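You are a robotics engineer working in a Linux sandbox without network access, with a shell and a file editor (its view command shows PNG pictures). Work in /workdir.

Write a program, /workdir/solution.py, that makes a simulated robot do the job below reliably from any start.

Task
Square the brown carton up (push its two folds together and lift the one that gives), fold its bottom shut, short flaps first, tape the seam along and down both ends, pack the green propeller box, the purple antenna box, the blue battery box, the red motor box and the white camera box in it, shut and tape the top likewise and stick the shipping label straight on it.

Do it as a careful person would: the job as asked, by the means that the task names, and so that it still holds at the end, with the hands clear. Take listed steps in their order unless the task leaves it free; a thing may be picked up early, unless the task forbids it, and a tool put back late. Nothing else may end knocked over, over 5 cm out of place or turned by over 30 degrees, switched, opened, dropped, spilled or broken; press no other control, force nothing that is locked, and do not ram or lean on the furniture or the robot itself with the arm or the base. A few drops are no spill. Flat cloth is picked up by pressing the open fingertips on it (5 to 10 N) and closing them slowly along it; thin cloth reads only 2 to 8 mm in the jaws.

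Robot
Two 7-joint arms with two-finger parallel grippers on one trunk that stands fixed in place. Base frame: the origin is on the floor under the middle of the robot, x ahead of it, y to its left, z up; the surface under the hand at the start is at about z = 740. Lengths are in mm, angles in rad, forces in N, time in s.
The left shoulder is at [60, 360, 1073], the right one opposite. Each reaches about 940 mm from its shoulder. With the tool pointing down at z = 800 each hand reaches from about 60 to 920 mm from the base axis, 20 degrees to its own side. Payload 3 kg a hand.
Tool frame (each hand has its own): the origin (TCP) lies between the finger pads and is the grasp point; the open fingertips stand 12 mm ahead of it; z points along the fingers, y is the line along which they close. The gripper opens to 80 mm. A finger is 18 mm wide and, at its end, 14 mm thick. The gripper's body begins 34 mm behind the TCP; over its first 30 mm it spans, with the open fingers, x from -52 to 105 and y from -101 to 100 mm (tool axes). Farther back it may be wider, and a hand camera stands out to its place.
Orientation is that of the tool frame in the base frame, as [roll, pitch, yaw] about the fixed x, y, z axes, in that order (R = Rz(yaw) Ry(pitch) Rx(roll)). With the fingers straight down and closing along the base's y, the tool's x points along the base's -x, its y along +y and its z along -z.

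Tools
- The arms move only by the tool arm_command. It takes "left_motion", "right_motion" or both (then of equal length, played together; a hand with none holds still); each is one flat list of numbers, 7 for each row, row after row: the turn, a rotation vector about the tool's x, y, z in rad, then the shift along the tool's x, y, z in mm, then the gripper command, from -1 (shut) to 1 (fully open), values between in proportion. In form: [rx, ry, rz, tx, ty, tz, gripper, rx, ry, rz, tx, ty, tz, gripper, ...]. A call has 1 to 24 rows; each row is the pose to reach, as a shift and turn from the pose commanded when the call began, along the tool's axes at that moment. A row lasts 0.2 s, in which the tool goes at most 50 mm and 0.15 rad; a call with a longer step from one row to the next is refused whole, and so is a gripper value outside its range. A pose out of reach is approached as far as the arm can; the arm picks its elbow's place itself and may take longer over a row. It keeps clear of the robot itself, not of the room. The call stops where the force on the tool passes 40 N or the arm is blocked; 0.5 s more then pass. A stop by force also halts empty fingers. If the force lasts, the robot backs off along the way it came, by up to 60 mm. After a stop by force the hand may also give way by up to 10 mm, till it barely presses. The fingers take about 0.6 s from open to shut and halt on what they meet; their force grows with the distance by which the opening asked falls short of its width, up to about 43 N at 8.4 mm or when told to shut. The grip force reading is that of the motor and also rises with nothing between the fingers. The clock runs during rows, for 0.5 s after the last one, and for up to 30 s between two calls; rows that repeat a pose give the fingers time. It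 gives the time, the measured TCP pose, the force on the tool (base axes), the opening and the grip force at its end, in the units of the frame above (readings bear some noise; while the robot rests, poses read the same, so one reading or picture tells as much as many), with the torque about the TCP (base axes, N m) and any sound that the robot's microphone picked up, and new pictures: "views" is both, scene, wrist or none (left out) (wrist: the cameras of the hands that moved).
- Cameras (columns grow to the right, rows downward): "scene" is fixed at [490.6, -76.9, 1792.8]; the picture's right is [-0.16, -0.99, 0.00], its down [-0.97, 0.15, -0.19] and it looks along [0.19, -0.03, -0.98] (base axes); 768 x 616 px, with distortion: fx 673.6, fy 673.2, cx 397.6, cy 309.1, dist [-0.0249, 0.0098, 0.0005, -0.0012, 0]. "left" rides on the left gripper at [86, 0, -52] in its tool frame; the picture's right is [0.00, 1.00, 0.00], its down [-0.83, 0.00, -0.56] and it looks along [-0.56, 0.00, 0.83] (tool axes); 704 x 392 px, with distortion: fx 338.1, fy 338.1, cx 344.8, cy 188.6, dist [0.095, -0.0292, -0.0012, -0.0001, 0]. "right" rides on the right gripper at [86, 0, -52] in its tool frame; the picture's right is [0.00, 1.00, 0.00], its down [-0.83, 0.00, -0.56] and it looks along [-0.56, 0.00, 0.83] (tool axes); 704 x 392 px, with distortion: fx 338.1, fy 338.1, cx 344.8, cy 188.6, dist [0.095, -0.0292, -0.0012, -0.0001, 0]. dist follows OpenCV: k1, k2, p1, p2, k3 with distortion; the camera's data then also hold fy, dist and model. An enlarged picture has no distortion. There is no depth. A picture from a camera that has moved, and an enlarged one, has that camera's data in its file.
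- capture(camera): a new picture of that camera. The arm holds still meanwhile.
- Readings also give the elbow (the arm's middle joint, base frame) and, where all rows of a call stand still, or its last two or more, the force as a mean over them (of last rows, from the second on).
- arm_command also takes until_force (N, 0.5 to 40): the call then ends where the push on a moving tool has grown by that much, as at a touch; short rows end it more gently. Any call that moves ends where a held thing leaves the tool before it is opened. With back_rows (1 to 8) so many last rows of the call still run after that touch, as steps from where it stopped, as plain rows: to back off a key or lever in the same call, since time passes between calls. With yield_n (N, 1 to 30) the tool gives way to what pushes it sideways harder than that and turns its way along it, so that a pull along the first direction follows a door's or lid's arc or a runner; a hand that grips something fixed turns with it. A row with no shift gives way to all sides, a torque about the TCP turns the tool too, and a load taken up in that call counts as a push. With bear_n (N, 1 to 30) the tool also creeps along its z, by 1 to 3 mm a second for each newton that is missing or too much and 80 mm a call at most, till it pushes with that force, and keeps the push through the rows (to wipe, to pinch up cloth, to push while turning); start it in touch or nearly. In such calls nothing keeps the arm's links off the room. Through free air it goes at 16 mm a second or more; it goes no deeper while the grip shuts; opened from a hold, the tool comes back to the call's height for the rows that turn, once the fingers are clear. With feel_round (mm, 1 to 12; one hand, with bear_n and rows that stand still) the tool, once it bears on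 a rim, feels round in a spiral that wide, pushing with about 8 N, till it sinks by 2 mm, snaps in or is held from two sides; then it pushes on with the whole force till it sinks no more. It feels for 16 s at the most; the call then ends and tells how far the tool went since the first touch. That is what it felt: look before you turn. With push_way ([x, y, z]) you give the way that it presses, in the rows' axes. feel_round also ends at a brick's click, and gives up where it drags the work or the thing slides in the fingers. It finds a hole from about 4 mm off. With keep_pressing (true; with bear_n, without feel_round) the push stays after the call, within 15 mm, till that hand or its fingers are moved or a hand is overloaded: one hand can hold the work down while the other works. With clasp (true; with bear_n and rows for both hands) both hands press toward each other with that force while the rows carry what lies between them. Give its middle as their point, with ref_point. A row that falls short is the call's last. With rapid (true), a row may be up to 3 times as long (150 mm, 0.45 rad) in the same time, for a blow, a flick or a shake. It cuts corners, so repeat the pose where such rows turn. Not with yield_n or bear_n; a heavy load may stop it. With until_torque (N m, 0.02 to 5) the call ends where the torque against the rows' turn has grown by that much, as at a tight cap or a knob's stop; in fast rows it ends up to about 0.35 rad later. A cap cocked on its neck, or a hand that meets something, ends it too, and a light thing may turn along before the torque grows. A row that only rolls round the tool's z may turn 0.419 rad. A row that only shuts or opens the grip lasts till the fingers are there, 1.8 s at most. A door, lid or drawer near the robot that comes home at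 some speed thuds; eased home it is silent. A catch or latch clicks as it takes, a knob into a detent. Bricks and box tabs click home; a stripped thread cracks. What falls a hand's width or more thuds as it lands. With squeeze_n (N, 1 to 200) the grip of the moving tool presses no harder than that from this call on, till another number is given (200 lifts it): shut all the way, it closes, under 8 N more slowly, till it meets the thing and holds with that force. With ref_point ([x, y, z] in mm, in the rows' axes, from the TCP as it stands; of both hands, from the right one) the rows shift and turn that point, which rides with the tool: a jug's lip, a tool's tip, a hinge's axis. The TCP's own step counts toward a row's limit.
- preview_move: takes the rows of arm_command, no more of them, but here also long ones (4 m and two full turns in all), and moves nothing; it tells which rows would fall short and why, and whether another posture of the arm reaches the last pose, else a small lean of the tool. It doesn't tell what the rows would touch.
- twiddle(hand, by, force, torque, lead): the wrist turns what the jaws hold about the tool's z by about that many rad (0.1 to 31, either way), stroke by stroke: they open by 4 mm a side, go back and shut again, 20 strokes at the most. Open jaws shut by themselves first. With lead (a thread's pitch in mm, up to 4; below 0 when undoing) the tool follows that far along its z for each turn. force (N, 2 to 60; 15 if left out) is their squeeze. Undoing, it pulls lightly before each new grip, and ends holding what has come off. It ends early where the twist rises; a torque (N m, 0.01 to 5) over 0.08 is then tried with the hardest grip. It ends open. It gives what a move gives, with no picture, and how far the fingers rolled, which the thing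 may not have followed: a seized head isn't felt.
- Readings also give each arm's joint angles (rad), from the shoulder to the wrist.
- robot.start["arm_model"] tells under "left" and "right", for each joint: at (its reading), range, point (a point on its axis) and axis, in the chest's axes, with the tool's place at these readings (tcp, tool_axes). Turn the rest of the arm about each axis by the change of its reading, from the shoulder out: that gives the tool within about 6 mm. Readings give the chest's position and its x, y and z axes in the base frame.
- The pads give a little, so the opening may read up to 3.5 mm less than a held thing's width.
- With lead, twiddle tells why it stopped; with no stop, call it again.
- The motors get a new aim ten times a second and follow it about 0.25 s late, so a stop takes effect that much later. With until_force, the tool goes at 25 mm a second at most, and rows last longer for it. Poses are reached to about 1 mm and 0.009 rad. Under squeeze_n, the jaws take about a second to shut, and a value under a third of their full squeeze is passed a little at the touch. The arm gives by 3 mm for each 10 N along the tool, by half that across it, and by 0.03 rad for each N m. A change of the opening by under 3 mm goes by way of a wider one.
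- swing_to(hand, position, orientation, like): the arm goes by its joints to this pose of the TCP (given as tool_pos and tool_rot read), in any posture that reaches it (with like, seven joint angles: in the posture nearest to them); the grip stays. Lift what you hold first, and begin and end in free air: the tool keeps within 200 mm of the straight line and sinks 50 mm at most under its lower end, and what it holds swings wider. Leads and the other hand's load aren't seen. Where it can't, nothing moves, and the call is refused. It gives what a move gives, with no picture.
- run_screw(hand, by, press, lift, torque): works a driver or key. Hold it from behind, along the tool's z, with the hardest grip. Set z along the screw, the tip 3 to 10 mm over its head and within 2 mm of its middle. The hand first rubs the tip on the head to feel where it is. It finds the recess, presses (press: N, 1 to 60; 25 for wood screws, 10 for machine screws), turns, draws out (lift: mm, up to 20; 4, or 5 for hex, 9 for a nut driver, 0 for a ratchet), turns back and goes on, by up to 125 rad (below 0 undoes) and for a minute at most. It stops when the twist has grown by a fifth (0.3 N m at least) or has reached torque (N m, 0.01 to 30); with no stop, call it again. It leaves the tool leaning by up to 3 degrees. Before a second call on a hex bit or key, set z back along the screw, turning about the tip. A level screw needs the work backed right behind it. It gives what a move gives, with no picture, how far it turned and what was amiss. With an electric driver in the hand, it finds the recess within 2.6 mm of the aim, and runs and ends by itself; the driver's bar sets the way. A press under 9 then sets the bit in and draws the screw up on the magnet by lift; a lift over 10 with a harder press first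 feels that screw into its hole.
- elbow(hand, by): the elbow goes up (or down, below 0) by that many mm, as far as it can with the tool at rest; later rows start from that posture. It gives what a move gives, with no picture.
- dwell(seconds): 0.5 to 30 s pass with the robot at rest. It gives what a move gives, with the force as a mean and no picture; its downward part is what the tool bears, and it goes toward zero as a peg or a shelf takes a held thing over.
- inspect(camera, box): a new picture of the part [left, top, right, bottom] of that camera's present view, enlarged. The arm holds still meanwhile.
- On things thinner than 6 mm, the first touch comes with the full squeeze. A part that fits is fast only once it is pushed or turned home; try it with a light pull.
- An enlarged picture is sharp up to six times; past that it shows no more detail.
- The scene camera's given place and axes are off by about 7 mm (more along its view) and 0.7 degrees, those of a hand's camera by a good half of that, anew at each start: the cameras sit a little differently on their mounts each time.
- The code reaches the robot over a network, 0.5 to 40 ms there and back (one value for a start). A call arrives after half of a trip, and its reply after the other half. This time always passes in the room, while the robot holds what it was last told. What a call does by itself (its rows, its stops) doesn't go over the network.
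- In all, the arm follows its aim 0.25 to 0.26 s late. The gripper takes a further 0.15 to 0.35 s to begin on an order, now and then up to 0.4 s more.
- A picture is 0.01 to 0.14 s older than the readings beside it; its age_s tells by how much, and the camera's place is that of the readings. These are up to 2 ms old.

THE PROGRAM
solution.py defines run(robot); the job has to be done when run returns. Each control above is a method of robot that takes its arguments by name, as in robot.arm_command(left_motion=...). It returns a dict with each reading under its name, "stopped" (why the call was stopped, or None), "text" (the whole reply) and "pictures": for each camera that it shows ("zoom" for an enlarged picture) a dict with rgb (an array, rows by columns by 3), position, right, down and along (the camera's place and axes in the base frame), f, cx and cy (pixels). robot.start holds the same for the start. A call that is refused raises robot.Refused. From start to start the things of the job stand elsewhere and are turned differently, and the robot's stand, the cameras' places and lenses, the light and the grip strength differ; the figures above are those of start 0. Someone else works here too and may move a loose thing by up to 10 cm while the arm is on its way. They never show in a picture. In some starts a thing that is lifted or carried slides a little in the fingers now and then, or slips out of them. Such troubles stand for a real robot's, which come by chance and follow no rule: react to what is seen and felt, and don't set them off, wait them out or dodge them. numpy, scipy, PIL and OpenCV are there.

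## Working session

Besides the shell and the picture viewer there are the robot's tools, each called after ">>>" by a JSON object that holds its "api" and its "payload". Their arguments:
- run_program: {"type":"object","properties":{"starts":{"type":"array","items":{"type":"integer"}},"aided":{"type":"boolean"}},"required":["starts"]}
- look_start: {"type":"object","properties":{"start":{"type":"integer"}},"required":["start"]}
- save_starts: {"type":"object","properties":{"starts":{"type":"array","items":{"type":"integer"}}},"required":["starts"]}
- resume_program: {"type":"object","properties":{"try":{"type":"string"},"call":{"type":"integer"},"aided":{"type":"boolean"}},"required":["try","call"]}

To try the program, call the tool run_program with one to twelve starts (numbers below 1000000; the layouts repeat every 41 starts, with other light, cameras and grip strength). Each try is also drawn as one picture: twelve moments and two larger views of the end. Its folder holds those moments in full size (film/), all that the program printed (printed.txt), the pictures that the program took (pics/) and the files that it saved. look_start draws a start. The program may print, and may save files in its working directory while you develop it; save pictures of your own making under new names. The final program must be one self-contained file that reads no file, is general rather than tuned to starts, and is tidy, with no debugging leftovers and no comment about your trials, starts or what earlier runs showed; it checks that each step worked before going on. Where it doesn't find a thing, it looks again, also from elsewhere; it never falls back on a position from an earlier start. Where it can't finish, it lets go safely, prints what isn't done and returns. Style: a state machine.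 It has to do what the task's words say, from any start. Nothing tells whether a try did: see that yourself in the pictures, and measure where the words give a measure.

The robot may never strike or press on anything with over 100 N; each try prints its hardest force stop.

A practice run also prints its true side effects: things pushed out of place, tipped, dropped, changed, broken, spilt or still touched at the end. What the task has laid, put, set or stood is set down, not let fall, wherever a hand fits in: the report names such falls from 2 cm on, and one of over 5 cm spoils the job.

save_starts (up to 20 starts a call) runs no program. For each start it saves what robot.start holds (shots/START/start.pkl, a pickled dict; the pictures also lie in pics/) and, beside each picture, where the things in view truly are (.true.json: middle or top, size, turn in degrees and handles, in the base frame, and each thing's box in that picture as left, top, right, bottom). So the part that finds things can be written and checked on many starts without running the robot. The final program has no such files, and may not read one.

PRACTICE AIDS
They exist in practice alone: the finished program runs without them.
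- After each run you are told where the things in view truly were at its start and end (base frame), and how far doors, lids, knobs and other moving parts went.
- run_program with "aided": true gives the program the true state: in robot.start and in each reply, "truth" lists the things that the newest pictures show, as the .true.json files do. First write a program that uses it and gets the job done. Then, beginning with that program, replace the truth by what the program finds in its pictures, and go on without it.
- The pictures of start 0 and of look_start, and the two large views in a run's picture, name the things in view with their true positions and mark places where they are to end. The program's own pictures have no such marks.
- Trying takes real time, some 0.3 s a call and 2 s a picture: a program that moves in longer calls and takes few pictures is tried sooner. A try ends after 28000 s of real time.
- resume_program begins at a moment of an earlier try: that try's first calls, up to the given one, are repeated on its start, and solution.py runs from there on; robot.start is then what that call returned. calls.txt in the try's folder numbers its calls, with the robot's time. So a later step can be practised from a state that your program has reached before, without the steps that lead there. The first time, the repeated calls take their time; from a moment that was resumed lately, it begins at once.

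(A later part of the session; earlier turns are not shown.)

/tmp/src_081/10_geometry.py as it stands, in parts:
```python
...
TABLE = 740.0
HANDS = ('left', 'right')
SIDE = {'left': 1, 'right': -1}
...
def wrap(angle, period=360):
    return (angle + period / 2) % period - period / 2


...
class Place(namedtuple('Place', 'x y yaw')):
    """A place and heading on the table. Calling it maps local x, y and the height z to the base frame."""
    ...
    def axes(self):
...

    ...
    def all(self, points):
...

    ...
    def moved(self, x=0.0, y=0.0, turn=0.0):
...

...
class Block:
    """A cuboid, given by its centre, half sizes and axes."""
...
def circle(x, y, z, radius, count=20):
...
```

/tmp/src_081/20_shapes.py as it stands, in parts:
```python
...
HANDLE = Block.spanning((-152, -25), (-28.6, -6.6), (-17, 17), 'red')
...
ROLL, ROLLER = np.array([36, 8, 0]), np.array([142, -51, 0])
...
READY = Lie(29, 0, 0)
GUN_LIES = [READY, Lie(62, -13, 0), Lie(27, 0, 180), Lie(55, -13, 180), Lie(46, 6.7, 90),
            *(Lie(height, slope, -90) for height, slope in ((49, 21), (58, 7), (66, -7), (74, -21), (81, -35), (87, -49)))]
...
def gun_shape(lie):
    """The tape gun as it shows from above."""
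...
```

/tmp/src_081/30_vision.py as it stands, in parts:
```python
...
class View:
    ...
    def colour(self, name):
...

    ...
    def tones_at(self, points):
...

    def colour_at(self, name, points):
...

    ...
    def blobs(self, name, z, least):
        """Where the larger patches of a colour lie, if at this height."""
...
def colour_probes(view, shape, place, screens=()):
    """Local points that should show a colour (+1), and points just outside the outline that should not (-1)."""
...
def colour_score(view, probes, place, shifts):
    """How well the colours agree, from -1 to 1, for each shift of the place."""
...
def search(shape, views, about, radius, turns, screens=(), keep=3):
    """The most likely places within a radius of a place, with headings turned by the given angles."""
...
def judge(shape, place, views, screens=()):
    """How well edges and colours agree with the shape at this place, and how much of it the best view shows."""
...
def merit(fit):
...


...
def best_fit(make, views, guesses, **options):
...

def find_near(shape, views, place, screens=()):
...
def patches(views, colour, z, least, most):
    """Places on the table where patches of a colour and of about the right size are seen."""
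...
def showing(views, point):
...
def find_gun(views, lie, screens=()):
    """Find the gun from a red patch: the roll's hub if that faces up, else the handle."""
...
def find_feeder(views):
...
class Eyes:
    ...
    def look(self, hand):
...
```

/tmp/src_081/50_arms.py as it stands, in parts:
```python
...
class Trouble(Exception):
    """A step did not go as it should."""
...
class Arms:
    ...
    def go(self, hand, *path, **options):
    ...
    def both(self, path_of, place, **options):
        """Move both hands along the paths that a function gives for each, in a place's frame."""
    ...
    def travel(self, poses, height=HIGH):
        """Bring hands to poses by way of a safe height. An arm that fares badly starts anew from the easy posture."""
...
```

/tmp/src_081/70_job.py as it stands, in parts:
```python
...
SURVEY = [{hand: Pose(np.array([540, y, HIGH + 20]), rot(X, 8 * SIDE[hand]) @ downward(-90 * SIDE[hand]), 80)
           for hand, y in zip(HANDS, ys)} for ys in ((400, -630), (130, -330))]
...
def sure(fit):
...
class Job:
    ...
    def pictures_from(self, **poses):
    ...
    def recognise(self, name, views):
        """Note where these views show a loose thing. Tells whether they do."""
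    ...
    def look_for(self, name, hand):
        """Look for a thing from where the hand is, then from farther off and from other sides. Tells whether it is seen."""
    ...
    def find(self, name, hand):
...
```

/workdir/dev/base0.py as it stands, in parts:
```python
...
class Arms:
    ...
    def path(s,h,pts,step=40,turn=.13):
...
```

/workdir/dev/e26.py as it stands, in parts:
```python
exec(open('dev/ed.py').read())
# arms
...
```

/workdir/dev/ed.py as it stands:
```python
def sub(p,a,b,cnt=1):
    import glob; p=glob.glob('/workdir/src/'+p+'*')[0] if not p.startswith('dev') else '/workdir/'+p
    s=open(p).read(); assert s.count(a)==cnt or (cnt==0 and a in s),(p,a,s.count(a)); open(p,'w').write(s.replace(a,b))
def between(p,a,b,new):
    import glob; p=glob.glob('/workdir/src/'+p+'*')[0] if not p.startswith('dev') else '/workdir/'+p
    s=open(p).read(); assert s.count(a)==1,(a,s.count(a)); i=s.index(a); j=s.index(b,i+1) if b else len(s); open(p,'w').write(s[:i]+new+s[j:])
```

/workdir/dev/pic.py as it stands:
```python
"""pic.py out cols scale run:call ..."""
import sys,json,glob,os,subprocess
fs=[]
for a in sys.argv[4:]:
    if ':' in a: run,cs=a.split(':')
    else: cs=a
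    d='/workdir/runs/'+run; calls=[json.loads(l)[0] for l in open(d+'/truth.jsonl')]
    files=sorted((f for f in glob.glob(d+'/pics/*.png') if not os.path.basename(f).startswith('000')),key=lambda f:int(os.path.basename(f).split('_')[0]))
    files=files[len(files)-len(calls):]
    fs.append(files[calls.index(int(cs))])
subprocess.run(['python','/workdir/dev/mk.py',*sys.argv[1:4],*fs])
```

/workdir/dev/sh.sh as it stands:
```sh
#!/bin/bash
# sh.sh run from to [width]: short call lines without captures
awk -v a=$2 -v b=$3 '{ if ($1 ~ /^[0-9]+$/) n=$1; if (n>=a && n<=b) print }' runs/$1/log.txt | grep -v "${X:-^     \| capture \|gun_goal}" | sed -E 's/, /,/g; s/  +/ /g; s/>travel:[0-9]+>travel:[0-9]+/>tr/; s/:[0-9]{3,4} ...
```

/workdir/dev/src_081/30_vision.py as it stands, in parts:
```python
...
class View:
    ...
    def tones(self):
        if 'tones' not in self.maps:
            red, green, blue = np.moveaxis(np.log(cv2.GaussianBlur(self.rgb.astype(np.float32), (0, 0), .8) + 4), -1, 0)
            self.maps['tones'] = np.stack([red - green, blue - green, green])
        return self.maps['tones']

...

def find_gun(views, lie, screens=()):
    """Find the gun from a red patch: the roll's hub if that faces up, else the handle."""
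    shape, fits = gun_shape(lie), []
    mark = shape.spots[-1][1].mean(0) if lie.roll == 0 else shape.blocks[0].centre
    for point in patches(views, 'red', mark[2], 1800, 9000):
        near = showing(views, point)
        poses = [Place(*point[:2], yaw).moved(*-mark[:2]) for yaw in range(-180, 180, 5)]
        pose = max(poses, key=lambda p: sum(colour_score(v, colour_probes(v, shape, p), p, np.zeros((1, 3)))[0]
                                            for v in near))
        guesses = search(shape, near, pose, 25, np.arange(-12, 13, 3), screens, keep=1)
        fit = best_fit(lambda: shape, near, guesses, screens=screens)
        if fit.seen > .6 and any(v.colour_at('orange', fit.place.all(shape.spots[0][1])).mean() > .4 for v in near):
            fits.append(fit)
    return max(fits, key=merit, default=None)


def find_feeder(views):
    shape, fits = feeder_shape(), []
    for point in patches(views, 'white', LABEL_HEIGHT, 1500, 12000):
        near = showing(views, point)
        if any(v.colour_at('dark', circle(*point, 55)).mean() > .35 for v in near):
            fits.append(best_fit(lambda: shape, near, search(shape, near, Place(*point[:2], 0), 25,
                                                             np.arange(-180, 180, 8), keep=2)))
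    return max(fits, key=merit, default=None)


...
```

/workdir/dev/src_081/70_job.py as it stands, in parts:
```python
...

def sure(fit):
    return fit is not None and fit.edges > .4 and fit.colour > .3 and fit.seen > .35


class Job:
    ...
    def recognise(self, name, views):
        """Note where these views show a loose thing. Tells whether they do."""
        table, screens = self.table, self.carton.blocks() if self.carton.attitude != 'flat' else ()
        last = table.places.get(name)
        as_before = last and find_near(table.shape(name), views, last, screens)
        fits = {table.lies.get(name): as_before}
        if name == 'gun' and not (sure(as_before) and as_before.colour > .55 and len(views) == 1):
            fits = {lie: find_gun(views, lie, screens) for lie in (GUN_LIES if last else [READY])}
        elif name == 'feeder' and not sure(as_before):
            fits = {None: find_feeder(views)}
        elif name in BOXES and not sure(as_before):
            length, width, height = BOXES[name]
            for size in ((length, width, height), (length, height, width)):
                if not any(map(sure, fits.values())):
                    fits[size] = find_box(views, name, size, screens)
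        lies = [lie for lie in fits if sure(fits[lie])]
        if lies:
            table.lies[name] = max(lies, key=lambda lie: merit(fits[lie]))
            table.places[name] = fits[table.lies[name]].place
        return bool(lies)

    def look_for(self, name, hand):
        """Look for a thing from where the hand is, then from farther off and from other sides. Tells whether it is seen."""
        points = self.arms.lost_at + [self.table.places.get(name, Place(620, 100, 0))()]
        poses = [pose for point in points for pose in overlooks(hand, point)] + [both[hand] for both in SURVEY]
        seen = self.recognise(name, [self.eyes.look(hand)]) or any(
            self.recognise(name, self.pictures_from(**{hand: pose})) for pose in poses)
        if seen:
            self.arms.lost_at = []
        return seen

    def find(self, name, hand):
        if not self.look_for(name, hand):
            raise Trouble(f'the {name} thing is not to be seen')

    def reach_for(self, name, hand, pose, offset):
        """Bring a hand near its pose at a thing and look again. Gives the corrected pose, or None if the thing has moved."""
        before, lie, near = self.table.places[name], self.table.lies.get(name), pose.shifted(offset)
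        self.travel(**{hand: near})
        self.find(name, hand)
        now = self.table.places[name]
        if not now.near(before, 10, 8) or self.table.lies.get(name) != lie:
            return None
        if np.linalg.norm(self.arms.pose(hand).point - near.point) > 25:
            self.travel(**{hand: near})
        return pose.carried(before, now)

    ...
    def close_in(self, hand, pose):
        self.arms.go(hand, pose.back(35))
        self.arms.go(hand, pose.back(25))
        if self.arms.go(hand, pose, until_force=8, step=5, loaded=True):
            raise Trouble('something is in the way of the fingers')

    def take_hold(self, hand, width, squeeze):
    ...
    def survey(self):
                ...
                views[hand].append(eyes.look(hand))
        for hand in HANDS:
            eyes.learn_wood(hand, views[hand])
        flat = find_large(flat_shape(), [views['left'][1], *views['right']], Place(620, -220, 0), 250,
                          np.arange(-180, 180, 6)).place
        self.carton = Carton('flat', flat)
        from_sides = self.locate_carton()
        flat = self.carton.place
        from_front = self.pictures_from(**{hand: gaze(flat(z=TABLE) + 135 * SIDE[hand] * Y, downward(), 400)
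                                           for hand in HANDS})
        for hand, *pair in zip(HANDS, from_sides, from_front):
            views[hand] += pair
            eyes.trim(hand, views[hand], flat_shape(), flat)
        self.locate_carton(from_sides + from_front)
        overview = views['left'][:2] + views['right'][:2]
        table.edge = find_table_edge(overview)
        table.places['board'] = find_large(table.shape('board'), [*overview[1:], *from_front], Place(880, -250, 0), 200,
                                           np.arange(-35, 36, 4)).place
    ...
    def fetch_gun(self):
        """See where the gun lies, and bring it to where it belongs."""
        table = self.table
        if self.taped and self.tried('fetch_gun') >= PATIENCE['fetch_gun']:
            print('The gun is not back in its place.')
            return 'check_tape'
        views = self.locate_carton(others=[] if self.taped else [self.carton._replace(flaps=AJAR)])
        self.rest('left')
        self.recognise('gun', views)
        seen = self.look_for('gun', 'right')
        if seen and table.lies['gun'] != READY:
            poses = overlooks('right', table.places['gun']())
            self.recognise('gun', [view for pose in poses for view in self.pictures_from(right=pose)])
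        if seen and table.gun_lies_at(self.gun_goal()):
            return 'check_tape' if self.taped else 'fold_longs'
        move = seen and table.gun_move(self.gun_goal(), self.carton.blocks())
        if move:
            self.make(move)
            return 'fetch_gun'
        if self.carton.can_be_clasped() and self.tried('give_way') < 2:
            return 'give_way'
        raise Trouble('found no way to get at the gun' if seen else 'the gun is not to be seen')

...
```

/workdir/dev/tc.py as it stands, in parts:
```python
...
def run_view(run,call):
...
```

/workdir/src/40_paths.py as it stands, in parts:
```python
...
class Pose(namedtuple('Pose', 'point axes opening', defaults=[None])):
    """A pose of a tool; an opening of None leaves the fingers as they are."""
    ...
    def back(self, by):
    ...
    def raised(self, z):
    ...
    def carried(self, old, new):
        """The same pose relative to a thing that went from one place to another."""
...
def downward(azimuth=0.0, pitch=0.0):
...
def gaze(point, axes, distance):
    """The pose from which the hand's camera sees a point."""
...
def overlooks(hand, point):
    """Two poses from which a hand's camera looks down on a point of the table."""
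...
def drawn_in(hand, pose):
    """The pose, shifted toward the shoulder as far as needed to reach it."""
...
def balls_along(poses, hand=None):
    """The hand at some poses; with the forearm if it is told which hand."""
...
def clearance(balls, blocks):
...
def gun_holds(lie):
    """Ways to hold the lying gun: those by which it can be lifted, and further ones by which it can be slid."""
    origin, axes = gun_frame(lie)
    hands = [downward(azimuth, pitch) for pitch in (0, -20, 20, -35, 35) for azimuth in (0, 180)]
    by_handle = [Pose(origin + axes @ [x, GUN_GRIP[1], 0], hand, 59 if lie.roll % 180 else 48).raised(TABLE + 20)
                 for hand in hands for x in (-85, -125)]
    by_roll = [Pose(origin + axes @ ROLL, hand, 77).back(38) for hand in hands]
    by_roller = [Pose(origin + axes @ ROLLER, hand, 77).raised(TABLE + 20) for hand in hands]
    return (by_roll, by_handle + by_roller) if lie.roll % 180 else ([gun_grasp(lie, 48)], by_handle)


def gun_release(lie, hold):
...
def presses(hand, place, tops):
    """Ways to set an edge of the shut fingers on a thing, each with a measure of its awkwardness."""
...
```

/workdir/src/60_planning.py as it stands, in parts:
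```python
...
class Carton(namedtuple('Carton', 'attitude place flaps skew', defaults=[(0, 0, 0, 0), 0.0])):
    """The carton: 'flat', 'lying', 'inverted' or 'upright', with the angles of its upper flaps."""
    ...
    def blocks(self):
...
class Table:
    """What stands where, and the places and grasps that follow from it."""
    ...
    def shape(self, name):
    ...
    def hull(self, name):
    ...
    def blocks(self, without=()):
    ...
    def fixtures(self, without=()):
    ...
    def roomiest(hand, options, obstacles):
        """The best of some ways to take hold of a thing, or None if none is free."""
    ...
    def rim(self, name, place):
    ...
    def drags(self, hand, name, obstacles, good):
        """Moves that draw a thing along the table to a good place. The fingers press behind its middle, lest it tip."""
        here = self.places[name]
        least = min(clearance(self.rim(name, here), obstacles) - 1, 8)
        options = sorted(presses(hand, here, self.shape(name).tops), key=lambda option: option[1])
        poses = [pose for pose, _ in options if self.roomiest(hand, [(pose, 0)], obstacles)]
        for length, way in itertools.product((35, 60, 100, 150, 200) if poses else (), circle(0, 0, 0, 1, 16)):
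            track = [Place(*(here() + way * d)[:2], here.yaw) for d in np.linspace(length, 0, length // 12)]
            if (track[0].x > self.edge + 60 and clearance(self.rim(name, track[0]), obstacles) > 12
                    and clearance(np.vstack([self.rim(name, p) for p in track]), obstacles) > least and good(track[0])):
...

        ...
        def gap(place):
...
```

View /tmp/a.png

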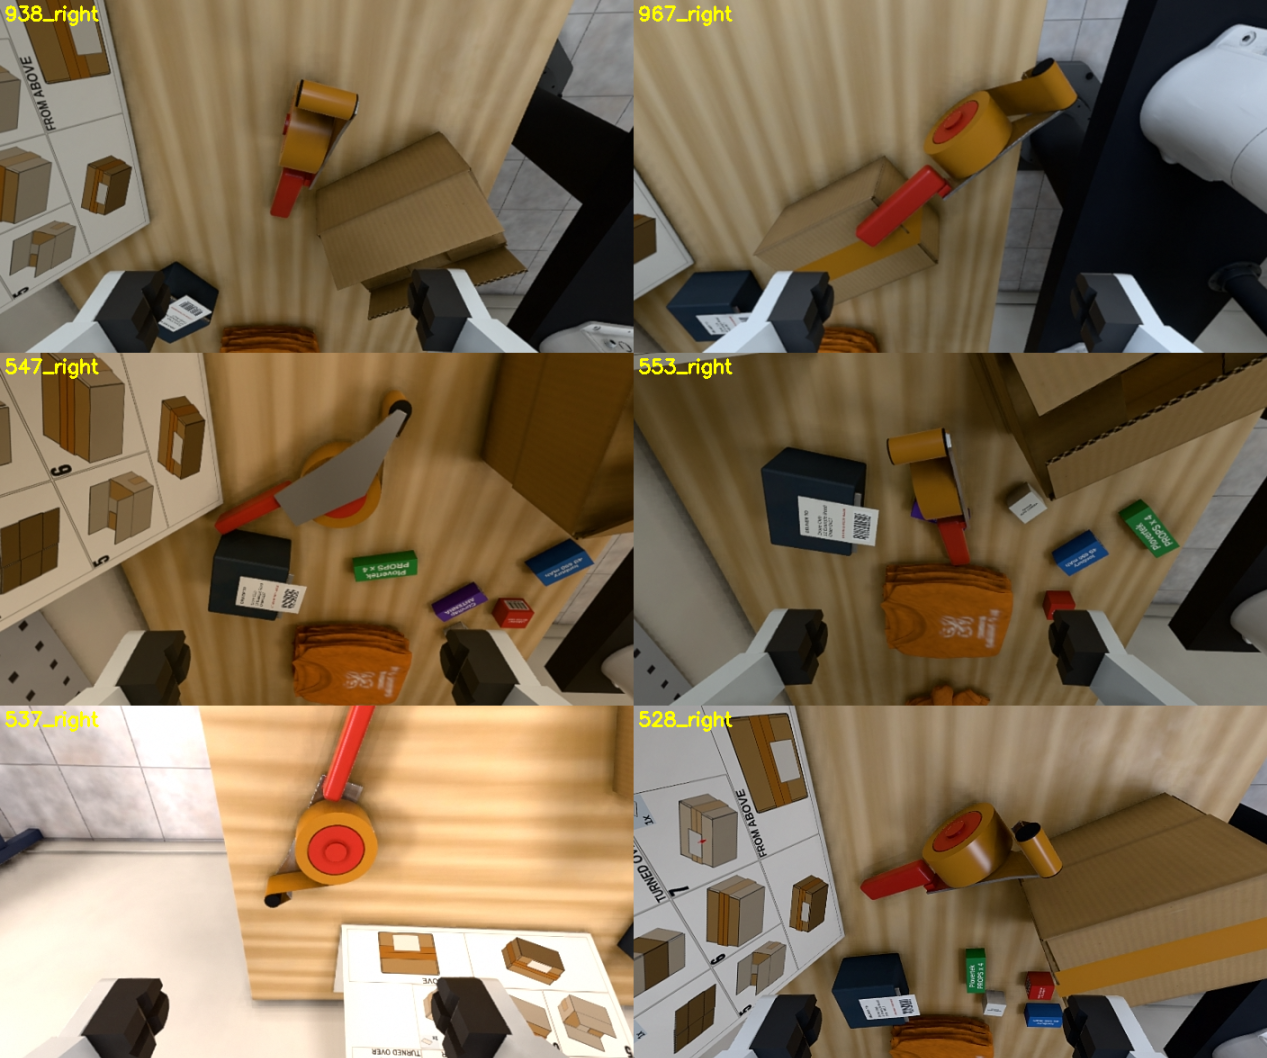

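```bash
cd /workdir; for s in 128 143 132 134; do echo "== $s"; grep -B1 "TROUBLE fetch_gun" runs/082_start$s/log.txt | grep -v "^--\|TROUBLE" | sed -E 's/:[0-9]+//g; s/\.[0-9]+//g; s/, /,/g; s/ q\[[^]]*\]//; s/STOP.*/STOP/; s/fetch_gun>make>//; s/ t[0-9]+//' | head -$([ $s = 132 -o $s = 134 ] && echo 6 || echo 2); done; bash dev/sh.sh 082_start139 500 505 150;  bash dev/sh.sh 082_start142 484 489 150; grep "  sure" runs/082_start142/log.txt | tail -22 | sed 's/ *sure//' | tr '\n' ';'
```

```text
== 128
244  pick_up>take_hold>grip | R [502,272,802] F[-0,-0,-0] o58
744  pick_up>close_in | R [689,-250,840] F[0,0,1] o77 STOP
== 143
248  pick_up>close_in | R [739,-227,835] F[0,0,0] o76 STOP
269  pick_up>close_in | R [742,-228,836] F[-1,-1,1] o77 STOP
== 132
763  pick_up>take_hold>grip | R [661,-131,867] F[1,0,-0] o75
790  pick_up>take_hold>grip | R [659,-136,868] F[-0,0,-0] o77
808  pick_up>close_in | R [422,-298,853] F[1,-0,2] o76 STOP
837  pick_up>close_in | R [424,-295,858] F[-2,-0,3] o76 STOP
854  pick_up>close_in | R [422,-299,857] F[-1,-1,4] o76 STOP
871  pick_up>close_in | R [418,-297,857] F[-2,-0,2] o77 STOP
== 134
255  pick_up>take_hold>grip | R [715,-595,766] F[-0,0,-0] o48
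273  pick_up>close_in | R [718,-625,806] F[2,-1,5] o48 STOP
291  pick_up>close_in | R [720,-622,806] F[0,0,6] o48 STOP
307  pick_up>close_in | R [722,-615,808] F[-1,1,4] o48 STOP
327  pick_up>take_hold>grip | R [722,-597,769] F[0,0,-0] o48
 MOVE gun -90 [687,91,-79] right high [694,55,832] [636,-536,-183]
501 fetch_gun>make>reach_for>tr | R [694,57,964] F[-0,0,1] o77.0
 REC gun True [689,75,-78] -90 err [4,-15,0] true ([685,91,789],-79,90)
503 let_go>withdraw | R [693,57,997] F[0,-0,-1] o77.0
504 let_go>withdraw | L [501,481,1142] F[-0,-0,-0] o79.9
505 let_go>leave>travel>rise | R [677,45,1109] F[-0,0,-0] o77.0
484 fetch_gun>look_for>pictures_from>tr | R [569,-590,1097] F[0,-0,0] o79.9
 REC gun True [688,-590,80] 0 err [39,-37,8] true ([649,-553,769],-18,0)
 MOVE gun 0 [688,-591,80] right high [699,-633,769] [649,-534,-1]
486 fetch_gun>make>reach_for>tr | R [692,-673,891] F[-0,-0,-0] o48.1
 REC gun True [686,-591,76] 0 err [37,-38,4] true ([649,-553,769],-18,0)
488 fetch_gun>make>pick_up>close_in | R [691,-644,802] F[0,-0,-0] o48.1
489 fetch_gun>make>pick_up>close_in | R [692,-642,792] F[0,0,-0] o48.1
 [685.7, -591.3, 79.8] e0.44 c0.67 s1.00; [685.2, -595.9, 79.2] e0.54 c0.63 s0.81; [685.2, -595.9, 79.2] e0.54 c0.63 s0.81; [688.5, -594.4, 77.8] e0.34 c0.27 s1.00; [689.2, -519.7, 134.8] e0.25 c0.52 s1.00; [589.8, -505.2, -180.5] e0.30 c0.48 s1.00; [388.7, -7.9, -69.8] e0.30 c0.74 s1.00; [706.4, -449.4, 75.3] e0.12 c0.50 s1.00; [699.6, -581.5, 85.2] e0.00 c0.00 s0.00; [684.9, -591.5, 79.5] e0.43 c0.67 s1.00; [684.9, -591.5, 79.5] e0.43 c0.67 s1.00; [690.5, -589.3, 85.1] e0.45 c0.62 s0.81; [690.5, -589.3, 85.1] e0.45 c0.62 s0.81; [700.7, -593.8, 92.9] e0.43 c0.26 s1.00; [684.1, -528.4, 133.1] e0.26 c0.59 s1.00; [607.1, -520.1, -184.8] e0.31 c0.45 s1.00; [704.6, -471.5, 71.4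] e0.15 c0.53 s1.00; [704.9, -574.9, 91.1] e0.00 c0.00 s0.00; [688.3, -590.8, 80.4] e0.43 c0.67 s1.00; [688.3, -590.8, 80.4] e0.43 c0.67 s1.00; [686.5, -591.2, 76.4] e0.48 c0.62 s0.79; [686.5, -591.2, 76.4] e0.48 c0.62 s0.79;
```

```bash
cd /workdir; n=$(grep -B1 "TROUBLE fold_longs" runs/082_start127/log.txt | head -1 | cut -d' ' -f1); Q=1 bash dev/sh.sh 082_start127 $((n-1)) $n 330; bash dev/sh.sh 082_start143 560 578 140 | grep -v "let_go\|rise"; grep -n "def run_view" -A16 dev/tc.py
```

```text
379 swing_to fold_longs>tr>swing | L [500.1,479.3,1160.4] F[0.5,-0.5,0.3] o79.9 q[-0.23,-0.33,-0.03,2.19,-0.0,1.28,-1.3] | (r F[-1.0,1.0,10.0])
380 fold_longs>tr | L [412.6,-25.6,1112.4] F[1.2,0.6,-0.9] o79.9 q[-0.18,-0.4,0.92,2.28,0.54,0.9,0.78] | (r F[-1.0,1.0,10.0]) TEXT left hand OOR: row 15 (row 15: the arm would meet the other arm; short by 31.0 mm and 0.087 rad)
TROUBLE fold_longs OutOfReach('the left hand fell 70 mm short')
561 pack>make>press_and_slide | L [462,25,792] F[0,0,0] o3.8
562 pack>make>press_and_slide>touch | L [463,23,780] F[0,0,-0] o3.9 STOP stopped in row 7 (left hand): the force on the tool changed by as m
563 pack>make>press_and_slide>bear | L [492,36,780] F[-2,0,3] o3.6
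564 pack>make>press_and_slide | L [492,36,807] F[-0,0,-0] o4.1
565 pack>make | L [477,63,866] F[0,0,0] o79.9
STATE pack call 566 t 958
568 pack>pictures_from>tr | L [575,-142,1009] F[0,-0,0] o79.9 | R [547,-408,1022] F[-0,-0,0] o80.0
 FIT upr [547,-153,26] [0,0,-70,-70] sk-2 ev 0.62 mid[548,-152] bbf=90.1 btf=-70.9 fbf=90.3 ftf=-71.8
 MOVE purple left dragged [478,35,780] [521,38,48]
572 pack>make>rest>tr | R [499,-579,1112] F[-0,-0,-0] o80.0
574 pack>make>reach_for>tr | L [466,54,848] F[0,0,-0] o4.5
576 pack>make>press_and_slide | L [479,35,792] F[-0,0,0] o4.5
577 pack>make>press_and_slide>touch | L [480,36,780] F[0,0,0] o4.5 STOP stopped in row 6 (left hand): the force on the tool changed by as mu
578 pack>make>press_and_slide>bear | L [491,35,780] F[0,0,0] o4.5 STOP stopped in row 8 (left hand): the force on the tool passed its limit 
TROUBLE pack Trouble('stopped in row 8 (left hand): the force on the tool passed its limit at 40 N (the readings are from after the stop)
Traceback (most recent call last):
 File "solution.py",line 2610,in wrapped
 try: return old(j)
 File "solution.py",line 2402,in pack
 self.make(table.rearrangement([name],functools.partial(table.packing_grasp,carton=self.carton.place),
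 ~~~~~~~~~^^^^^^^^^^^^^^^^^^^^^^^^^^^^^^^^^^^^^^^^^^^^^^^^^^^^^^^^^^^^^^^^^^^^^^^^^^^^^^^^^^^^^^^^^^^^^^
 File "solution.py",line 1945,in make
 self.press_and_slide(hand,[start,move.end],10 if name == 'gun' else 4,5)
 ~~~~~~~~~~~~~~~~~~~~^^^^^^^^^^^^^^^^^^^^^^^^^^^^^^^^^^^^^^^^^^^^^^^^^^^^^^^^
 File "solution.py",line 1934,in press_and_slide
 self.arms.bear(hand,[pose.shifted(sunk) for pose in path[:1] * 4 + path[1:]],-Z,force,step=step,turn=4)
 ~~~~~~~~~~~~~~^^^^^^^^^^^^^^^^^^^^^^^^^^^^^^^^^^^^^^^^^^^^^^^^^^^^^^^^^^^^^^^^^^^^^^^^^^^^^^^^^^^^^^^^^^^^^^
 File "solution.py",line 1319,in bear
 self.go(hand,*path,bear_n=force,push_way=push_way,**options)
 ~~~~~~~^^^^^^^^^^^^^^^^^^^^^^^^^^^^^^^^^^^^^^^^^^^^^^^^^^^^^^^^^
 File "solution.py",line 2511,in _go2
 return _go(self,hand,*path,**o)
 File "solution.py",line 1307,in go
 return self.move({hand: path},**options)
 File "solution.py",line 1303,in move
 raise Trouble(stopped)
<run_path>.Trouble: stopped in row 8 (left hand): the force on the tool passed its limit at 40 N (the readings are from after the stop)

4:def run_view(run,call):
5-    d='/workdir/runs/'+run; rec=[json.loads(l) for l in open(d+'/truth.jsonl')]; calls=[r[0] for r in rec]
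6-    files=sorted((f for f in glob.glob(d+'/pics/*.png') if not os.path.basename(f).startswith('000')),key=lambda f:int(os.path.basename(f).split('_')[0]))
7-    files=files[len(files)-len(calls):]; k=calls.index(call); f=files[k]
8-    pic=json.load(open(f[:-4]+'.json')); pic['rgb']=np.array(Image.open(f).convert('RGB'))
9-    if 'fx' in pic and 'f' not in pic: pic['f']=pic['fx']
10-    v=View(pic); h=rec[k][1]; st=rec[k][3]
11-    R=v.axes@CT.T; o=v.eye-R@[86.42,-.08,-51.85]; v.tool=(o,R,st['open'][h])
12-    v.remount(np.array(st['mounts'][h][0]),np.array(st['mounts'][h][1])); v.wood=np.array(st['wood'].get(h,[0,0,0]))
13-    v.cover([b.carried(o,R) for b in finger_blocks(st['open'][h])]); return v,rec[k]
14-def tape_cases():
15-    for lg in sorted(glob.glob('/workdir/runs/0[5-9]*/log.txt')):
16-        run=lg.split('/')[-2]; L=open(lg).read().split('\n')
17-        for i,l in enumerate(L):
18-            if 'tape_cover' in l and 'tape_cover' not in L[i-1]:
19-                fit=[x for x in L[:i] if x.startswith('   FIT')][-1]; caps=[int(x.split()[0]) for x in L[:i] if 'capture check_tape' in x and 'locate_carton' not in x][-2:]
20-                m=re.match(r'\s+FIT (\w+) \[(.*?)\]',fit)
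```

```bash
cd /workdir; grep "MOVE purple\|REC purple\|TROUBLE pack" runs/082_start143/log.txt | sed -E 's/\.[0-9]//g; s/, /,/g' | cut -c1-110; Q=1 bash dev/sh.sh 082_start143 577 578 150 | head -2;  Q=1 bash dev/sh.sh 082_start143 562 563 150; grep -B25 "TROUBLE fold_longs" runs/082_start127/log.txt | grep "FIT\| R \[" | tail -3 | sed -E 's/.* R \[/R [/' | cut -c1-150; grep PLAN runs/082_start127/log.txt | cut -c1-60; python dev/pic.py /tmp/a.png 2 0.8 082_start143:575 082_start143:569
```

```text
   MOVE purple left high [680,89,765] [683,70,45] cpu 0
   MOVE purple left high [683,72,765] [458,120,45] cpu 2
TROUBLE pack Trouble('the fingers shut to 0 mm instead of 28 mm')
   MOVE purple left dragged [461,23,780] [500,44,48] cpu 0
   MOVE purple left dragged [478,35,780] [521,38,48] cpu 0
TROUBLE pack Trouble('stopped in row 8 (left hand): the force on the tool passed its limit at 40 N (the readin
577 pack>make>press_and_slide>touch | L [480.1,36.2,780.5] F[0.1,0.0,0.4] o4.5 q[0.27,0.54,0.33,2.44,-0.03,-0.12,-0.49] STOP stopped in row 6 (left ha
578 pack>make>press_and_slide>bear | L [491.0,35.3,780.6] F[0.0,0.1,0.7] o4.5 q[0.26,0.55,0.34,2.4,-0.03,-0.1,-0.49] STOP stopped in row 8 (left hand)
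562 pack>make>press_and_slide>touch | L [463.2,23.9,780.4] F[0.1,0.2,-0.2] o3.9 q[0.35,0.52,0.32,2.45,0.1,-0.13,-0.55] STOP stopped in row 7 (left han
563 pack>make>press_and_slide>bear | L [492.2,36.9,780.5] F[-2.2,0.1,3.5] o3.6 q[0.26,0.55,0.34,2.4,0.06,-0.09,-0.58]
R [676.7, -248.9, 966.4] F[-0.1, 0.3, -1.0] o6.8 q[-2.52, -1.1, 1.98, 1.43, 1.63, 2.26, 0.66]
R [647.7, -192.6, 968.4] F[-0.4, 0.0, 0.1] o6.8 q[-2.33, -1.05, 1.94, 1.6, 1.65, 2.21, 0.65]
R [634.9, -164.8, 931.4] F[0.7, -0.2, 9.0] o6.8 q[-2.27, -1.07, 1.98, 1.66, 1.68, 2.15, 0.61]
   PLAN edge 240.0 spot [550.0, -155.0, 26.0] sq [440.0, -20
```

View /tmp/a.png

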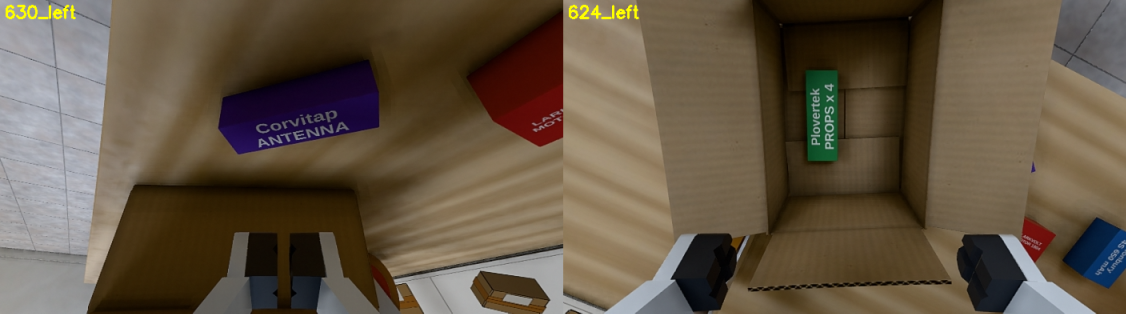

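```bash
cd /workdir; export OMP_NUM_THREADS=1; cat > /tmp/g.py <<'E'
import sys; sys.path.insert(0,'/workdir/dev')
from tc import *
v,r=run_view('082_start142',485)
p=Place(649,-553,-18); sh=gun_shape(READY)
print(v.wood)
for n,pts,s in colour_probes(v,sh,p): print(n,s,v.colour_at(n,p.all(pts)).mean().round(2),(np.median(v.tones_at(p.all(pts)),1)-v.wood).round(2))
print(v.blobs('red',794,500))
Image.fromarray(np.uint8(np.hstack([v.colour('red'),v.colour('orange')])*255)).resize((900,250)).save('/tmp/a.png')
E
python /tmp/g.py
```

```text
[ 0.26 -0.39  5.12]
orange 1 1.0 [ 0.21 -0.99 -0.2 ]
red 1 1.0 [ 1.15  0.02 -1.11]
red 1 0.83 [ 1.12  0.05 -1.07]
red -1 0.14 [ 0.06 -0.04 -0.32]
[(array([ 567.5 , -548.28,  794.  ]), np.float64(2682.700759583131)), (array([ 684.33, -553.78,  794.  ]), np.float64(3565.3933851191505))]
```

View /tmp/a.png

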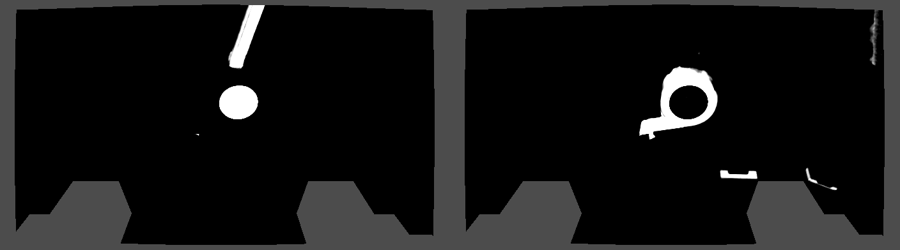

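```bash
cd /workdir; grep -h -A1 "capture take_gun" runs/08[012]*/log.txt | grep sure | sed -E 's/.* c([-0-9.]+) .*/\1/' | sort -n | tr '\n' ' '; echo; python - <<'E'
import glob,re
rows=[]
for f in glob.glob('runs/082*/log.txt'):
    L=open(f).read().split('\n'); ctx=''
    for l in L:
        if ' capture ' in l: ctx='reach' if 'reach_for' in l else 'make' if 'make' in l else 'look' if 'look_for' in l else 'carton' if 'locate_carton' in l else 'stereo' if 'fetch_gun' in l else 'other'
        m=re.match(r'\s+(?:rec|REC) gun (\w+) \[(.*?)\] (-?\d+) err .* true \(\[(.*?)\], (-?[\d.]+), (\d+)',l)
        if m:
            p=eval(m[2]); t=eval(m[4]); ok=m[1]=='True'; e=((p[0]-t[0])**2+(p[1]-t[1])**2)**.5; dy=abs((p[2]-float(m[5])+180)%360-180)
            good=e<12 and dy<10 and abs(abs(int(m[3]))-int(m[6]))<30
            rows.append((ctx,'flat' if int(m[6])<30 else 'edge' if int(m[6])<130 else 'plate','miss' if not ok else 'good' if good else 'far' if e>60 else 'off'))
from collections import Counter
c=Counter(rows)
for ctx in ('carton','look','stereo','reach','make'):
    print(ctx,{k:[c[ctx,k,r] for r in ('good','off','far','miss')] for k in ('flat','edge','plate')})
E
```

```text
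0.73 0.74 0.74 0.75 0.75 0.76 0.76 0.76 0.77 0.77 0.77 0.78 0.78 0.78 0.78 0.78 0.78 0.78 0.79 0.79 0.79 0.79 0.79 0.79 0.79 0.79 0.79 0.80 0.80 0.80 0.80 0.80 0.80 0.80 0.80 0.80 0.80 0.80 0.80 0.80 0.80 0.80 0.80 0.80 0.81 0.81 0.81 0.81 0.81 0.81 0.82 0.82 0.82 0.82 0.82 0.82 0.82 0.83 0.83 0.83 0.83 0.83 0.83 0.83 0.83 0.83 0.83 0.84 0.84 0.84 0.84 0.85 0.85 0.85 
carton {'flat': [6, 0, 9, 55], 'edge': [19, 2, 0, 32], 'plate': [10, 0, 0, 7]}
look {'flat': [43, 8, 19, 64], 'edge': [44, 5, 4, 29], 'plate': [17, 0, 0, 6]}
stereo {'flat': [0, 0, 0, 0], 'edge': [54, 0, 0, 5], 'plate': [11, 0, 2, 6]}
reach {'flat': [57, 8, 7, 3], 'edge': [38, 17, 3, 23], 'plate': [7, 0, 0, 27]}
make {'flat': [38, 1, 2, 4], 'edge': [5, 1, 0, 5], 'plate': [5, 0, 0, 8]}
```

```bash
cd /workdir; export OMP_NUM_THREADS=1; cat > dev/gs.py <<'E'
import sys; sys.path.insert(0,'/workdir/dev')
from tc import *
def cases():
  for f in sorted(glob.glob('runs/082*/log.txt')):
    L=open(f).read().split('\n'); caps=[]; seen=set()
    for l in L:
        if ' capture ' in l: caps.append(l)
        m=re.match(r'\s+(?:rec|REC) gun (\w+) \[(.*?)\] (-?\d+) err .* true \(\[(.*?)\], (-?[\d.]+), (\d+)',l)
        if m and re.search(r'capture fetch_gun:\d+>pictures_from',caps[-1]):
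            p=eval(m[2]); t=eval(m[4]); key=(m[1],round(p[0]/20),round(p[1]/20))
            if key in seen: continue
            seen.add(key)
            yield f.split('/')[1],[int(c.split()[0]) for c in caps[-2:]],m[1]=='True',p,int(m[3]),t,float(m[5]),int(m[6])
if __name__=='__main__':
  for run,cs,ok,p,roll,t,yaw,tilt in cases():
    if ok and np.hypot(p[0]-t[0],p[1]-t[1])<12: continue
    vs=[run_view(run,c)[0] for c in cs]
    print(run[-3:],cs,ok,np.round(p),roll,'true',t,yaw,tilt)
    if np.hypot(p[0]-t[0],p[1]-t[1])<30:
      lie=min((l for l in GUN_LIES if l.roll==roll),key=lambda l:abs(l.height+740-t[2])); sh=gun_shape(lie); f=find_near(sh,vs,Place(t[0],t[1],yaw))
      print('   ',tuple(lie),np.round(f.place),np.round(f[2:],2),[(np.round(judge(sh,f.place,[v]),2).tolist(),v.colour_at('orange',f.place.all(sh.spots[0][1])).mean().round(2),[int(s) for q,s in v.blobs('red',780,500) if np.linalg.norm(q[:2]-f.place.all(sh.blocks[0].centre)[:2])<50]) for v in vs])
E
python dev/gs.py | sed 's/np.float32//g'
cat > /tmp/g.py <<'E'
import sys; sys.path.insert(0,'/workdir/dev')
from mv import *
import json
from numpy import array,float32,float64
x=[x for x in map(json.loads,open('runs/082_start137/states.jsonl'))][-1]; d=eval(x[2]); T=Table(); vars(T).update(d['table']); c=d['job']['carton']
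here=T.places['gun']; print(np.round(here),T.lies['gun'],np.round(c.place),np.round(T.gun_stand))
for n in T.places: print(n,round(clearance(T.rim('gun',here),T.hull(n))),end=' ')
ob=T.fixtures(['gun'])+c.blocks()
for h in HANDS: print(h,len([p for p,_ in presses(h,here,T.shape('gun').tops) if T.roomiest(h,[(p,0)],ob)]),[np.round(m.place).tolist() for m in itertools.islice(T.drags(h,'gun',ob,lambda p:True),0,400,100)])
E
python /tmp/g.py
```

```text
128 [189, 191] False [794. 277. -94.] -90 true (797.0, 252.0, 801.0) -91.0 90
    (58, 7, -90) [802. 255. -96.] [0.38 0.69 1.  ] [([0.46, 0.75, 1.0], (0.83), [4577]), ([0.3, 0.63, 1.0], (0.67), [4900])]
128 [206, 208] False [802. 255. -95.] -90 true (797.0, 252.0, 801.0) -91.0 90
    (58, 7, -90) [802. 255. -95.] [0.37 0.68 1.  ] [([0.47, 0.83, 1.0], (0.94), [4659]), ([0.27, 0.53, 1.0], (0.56), [4822])]
132 [734, 736] False [ 577. -199.   37.] -90 true (412.0, -305.0, 813.0) -139.0 90
132 [750, 752] False [ 553. -214.   37.] -90 true (412.0, -305.0, 813.0) -139.0 90
137 [213, 215] False [ 861.  -24. -148.] 180 true (857.0, -25.0, 767.0) -147.0 176
    (27, 0, 180) [ 860.  -23. -148.] [0.5  0.66 1.  ] [([0.38, 0.66, 1.0], (1.0), [1115]), ([0.61, 0.67, 1.0], (1.0), [1672])]
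137 [237, 239] True [449.  27. -80.] -90 true (857.0, -25.0, 767.0) -147.0 176
137 [257, 259] True [ 410.   90. -135.] 180 true (857.0, -25.0, 767.0) -147.0 176
137 [478, 480] False [ 764.  -62. -151.] 180 true (760.0, -64.0, 767.0) -150.0 176
    (27, 0, 180) [ 763.  -61. -149.] [0.4  0.74 1.  ] [([0.47, 0.72, 1.0], (1.0), [1382]), ([0.32, 0.76, 1.0], (1.0), [1911])]
[ 764.  -61. -151.] Lie(height=27, slope=0, roll=180) [ 434. -192.   12.] [ 776. -558.    8.]
board -1 shirts 236 gun -14 feeder 8 green 99 purple 264 blue 292 red 334 white 352 left 11 []
right 24 []
```

```bash
cd /workdir; export OMP_NUM_THREADS=1; cat >> /tmp/g.py <<'E'
print(np.round(T.places['board']),np.round(T.places['feeder']))
for way in circle(0,0,0,1,16)[6:13]:
    print(np.round(way[:2],1),[round(clearance(T.rim('gun',Place(*(here()+way*d)[:2],here.yaw)),ob)) for d in (0,12,24,35,60,100)])
E
python /tmp/g.py | tail -8
```

```text
[ 859. -242.    4.] [825.  94. -13.]
[-0.7  0.7] [-1, -1, -5, -11, -24, -36]
[-0.9  0.4] [-1, 1, 3, 2, -2, -9]
[-1.  0.] [-1, 0, -1, 3, 13, 0]
[-0.9 -0.4] [-1, 0, 0, 0, -2, 1]
[-0.7 -0.7] [-1, -2, -3, -3, -3, 8]
[-0.4 -0.9] [-1, -3, -1, -3, -3, -3]
[-0. -1.] [-1, 0, -1, -1, -2, -2]
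```

```bash
cd /workdir; export OMP_NUM_THREADS=1; python - <<'E'
exec(open('dev/ed.py').read())
sub('70',"""        from_front = self.pictures_from(**{hand: gaze(flat(z=TABLE) + 135 * SIDE[hand] * Y, downward(), 400)
                                           for hand in HANDS})""","""        from_front = self.pictures_from(**{
            hand: drawn_in(hand, gaze(flat(z=TABLE) + 135 * SIDE[hand] * Y, downward(), 400)) for hand in HANDS})""")
sub('60',"obstacles) - 1, 8)","obstacles) - 4, 8)",2)
sub('40',"""    by_roll = [Pose(origin + axes @ ROLL, hand, 77).back(38) for hand in hands]
    by_roller = [Pose(origin + axes @ ROLLER, hand, 77).raised(TABLE + 20) for hand in hands]
""","""    by_roll = [Pose(origin + axes @ ROLL, hand, 77).back(38) for hand in hands]
    ends = [block.carried(origin, axes) for block in (HANDLE, Block(ROLLER, (14, 14, 29)))]
    by_roll = [pose for pose in by_roll if clearance(balls_along(pose.back(by) for by in (0, 25, 50)), ends) > 12]
    by_roller = [Pose(origin + axes @ ROLLER, hand, 77).raised(TABLE + 20) for hand in hands if lie.slope > -10]
""")
between('30','def find_gun(','def find_feeder(','''def find_gun(views, lie, screens, red_box=None):
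    """Find the gun from a red patch that is not the red box: the roll's hub if that faces up, else the handle."""
    shape, fits = gun_shape(lie), []
    handle = shape.blocks[0]
    parts = shape.spots[0], ('red', handle.centre + np.outer((-20, 0, 20, 40), handle.axes[:, 0]))
    mark, least = (shape.spots[-1][1].mean(0), 1800) if lie.roll == 0 else (handle.centre, 900)
    for point in patches(views, 'red', mark[2], least, 9000):
        if red_box and red_box.gap(Place(*point)) < 30:
            continue
        near = showing(views, point)
        poses = [Place(*point[:2], yaw).moved(*-mark[:2]) for yaw in range(-180, 180, 5)]
        pose = max(poses, key=lambda p: sum(colour_score(v, colour_probes(v, shape, p), p, np.zeros((1, 3)))[0]
                                            for v in near))
        guesses = search(shape, near, pose, 25, np.arange(-12, 13, 3), screens, keep=1)
        fit = best_fit(lambda: shape, near, guesses, screens=screens)
        if fit.seen > .6 and all(any(view.colour_at(colour, fit.place.all(points)).mean() > .4 for view in near)
                                 for colour, points in parts):
            fits.append(fit)
    return max(fits, key=merit, default=None)


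''')
sub('70',"""def sure(fit):
    return fit is not None and fit.edges > .4 and fit.colour > .3 and fit.seen > .35
""","""def sure(fit, edges=.4, colour=.3):
    return fit is not None and fit.edges > edges and fit.colour > colour and fit.seen > .35
""")
sub('70',"""        if name == 'gun' and not (sure(as_before) and as_before.colour > .55 and len(views) == 1):
            fits = {lie: find_gun(views, lie, screens) for lie in (GUN_LIES if last else [READY])}
""","""        if name == 'gun' and not (sure(as_before, colour=.7) and len(views) == 1):
            fits = {lie: find_gun(views, lie, screens, table.places.get('red')) for lie in (GUN_LIES if last else [READY])}
""")
sub('70',"lies = [lie for lie in fits if sure(fits[lie])]","lies = [lie for lie in fits if sure(fits[lie]) or name == 'gun' and sure(fits[lie], .33, .6)]")
between('70','    def look_for(','    def find(','''    def look_for(self, name, hand):
        """Look for a thing from where the hand is, then from other sides. Tells whether it is seen.

        It takes two more views to be sure how a fallen gun lies.
        """
        def shown_by(views):
            if not self.recognise(name, views):
                return False
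            if name != 'gun' or self.table.lies[name] == READY:
                return True
            sides = overlooks(hand, self.table.places[name]())
            return self.recognise(name, [view for side in sides for view in self.pictures_from(**{hand: side})])

        points = self.arms.lost_at + [self.table.places.get(name, Place(620, 100, 0))()]
        poses = [pose for point in points for pose in overlooks(hand, point)] + [both[hand] for both in SURVEY]
        seen = shown_by([self.eyes.look(hand)]) or any(shown_by(self.pictures_from(**{hand: pose})) for pose in poses)
        if seen:
            self.arms.lost_at = []
        return seen

''')
sub('70',"""        if seen and table.lies['gun'] != READY:
            poses = overlooks('right', table.places['gun']())
            self.recognise('gun', [view for pose in poses for view in self.pictures_from(right=pose)])
""","")
sub('70',"""        self.travel(**{hand: near})
        self.find(name, hand)
""","""        self.travel(**{hand: near})
        if name == 'gun' and lie != READY:
            return pose
        self.find(name, hand)
""")
sub('70',"""        self.arms.go(hand, pose.back(35))
        self.arms.go(hand, pose.back(25))
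        if self.arms.go(hand, pose, until_force=8, step=5, loaded=True):
            raise Trouble('something is in the way of the fingers')
""","""        if (self.arms.go(hand, pose.back(35), until_force=12) or self.arms.go(hand, pose.back(25), until_force=12)
                or self.arms.go(hand, pose, until_force=8, step=5, loaded=True)):
            raise Trouble('something is in the way of the fingers')
""")
E
cat > /tmp/g2.py <<'E'
import sys,time; sys.path.insert(0,'/workdir/dev')
from gs import *
print([(tuple(l),len(gun_holds(l)[0])) for l in GUN_LIES[4:]])
for run,cs,ok,p,roll,t,yaw,tilt in cases():
    vs=[run_view(run,c)[0] for c in cs]; c=run_view(run,cs[0])[1][3]['carton']; scr=Carton(c[0],Place(*c[1]),tuple(c[2]),c[3]).blocks()
    red=[x for c_ in cs for x in run_view(run,c_)[1][2] if x['name'].startswith('red motor')]; t0=time.time()
    fits={l:find_gun(vs,l,scr,red and Place(*red[0]['centre'][:2],0)) for l in GUN_LIES}
    ls=[l for l in fits if sure(fits[l]) or sure(fits[l],.33,.6)]
    if ls:
        l=max(ls,key=lambda l:merit(fits[l])); f=fits[l]; print(run[-3:],cs[0],l.roll,[round(x) for x in (f.place.x-t[0],f.place.y-t[1],l.height+740-t[2],wrap(f.place.yaw-yaw))],'%.2f %.2f'%f[2:4],'%.0fs'%(time.time()-t0),end='; ')
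    else: print(run[-3:],cs[0],'miss',end='; ')
E
python /tmp/g2.py; python /tmp/g.py | sed -n 2,3p
```

```text
[((46, 6.7, 90), 10), ((49, 21, -90), 3), ((58, 7, -90), 4), ((66, -7, -90), 4), ((74, -21, -90), 3), ((81, -35, -90), 3), ((87, -49, -90), 3)]
125 540 -90 [-1, 2, 0, 1] 0.51 0.83 1s; 125 565 -90 [-1, 2, 0, 1] 0.48 0.72 1s; 128 189 -90 [5, 3, -3, -5] 0.38 0.70 2s; 128 206 -90 [-4, -3, 5, 6] 0.36 0.74 2s; 128 234 -90 [0, 6, 5, 1] 0.46 0.78 2s; 128 279 -90 [-1, 2, 0, 0] 0.58 0.89 2s; 128 706 -90 [-7, -3, 0, 1] 0.44 0.76 2s; 128 733 -90 [0, 2, 0, 1] 0.46 0.63 2s; 132 209 -90 [2, 0, -4, -1] 0.45 0.72 3s; 132 734 -90 [-7, -3, -7, 5] 0.41 0.65 2s; 132 750 -90 [-3, -1, -7, 7] 0.36 0.70 2s; 132 802 miss; 132 820 -90 [-1, -1, 1, 1] 0.45 0.90 2s; 132 866 -90 [-1, -1, 1, 2] 0.43 0.88 2s; 134 177 -90 [-3, 0, 0, 2] 0.48 0.74 2s; 134 201 -90 [-2, -2, 0, 2] 0.46 0.86 2s; 134 606 -90 [-2, 0, -3, 2] 0.46 0.84 2s; 137 213 180 [3, 2, 0, -1] 0.50 0.67 2s; 137 237 180 [3, 2, 0, -1] 0.50 0.64 2s; 137 257 180 [3, 2, 0, -2] 0.49 0.66 2s; 137 291 180 [4, 2, 0, -1] 0.46 0.67 2s; 137 411 180 [2, 3, 0, 2] 0.40 0.75 2s; 137 478 180 [3, 3, 0, 1] 0.40 0.74 2s; 139 305 -90 [2, 1, 0, 0] 0.49 0.70 2s; 142 181 180 [-1, 0, -1, 0] 0.47 0.80 2s; 142 203 180 [3, 1, 0, -2] 0.42 0.80 2s; 142 227 180 [2, 2, 0, 0] 0.41 0.86 2s; 142 256 180 [2, 2, 0, 1] 0.40 0.86 2s; 142 285 180 [-1, 1, 0, 0] 0.48 0.86 2s; 142 322 -90 [2, -1, 0, 0] 0.53 0.83 2s; 143 241 -90 [-1, 0, 0, 1] 0.49 0.95 2s; 152 428 -90 [-1, -2, 1, -1] 0.44 0.99 2s; board -1 shirts 236 gun -14 feeder 8 green 99 purple 264 blue 292 red 334 white 352 left 11 [[704.0, -61.0, -151.0]]
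right 24 [[704.0, -61.0, -151.0]]
```

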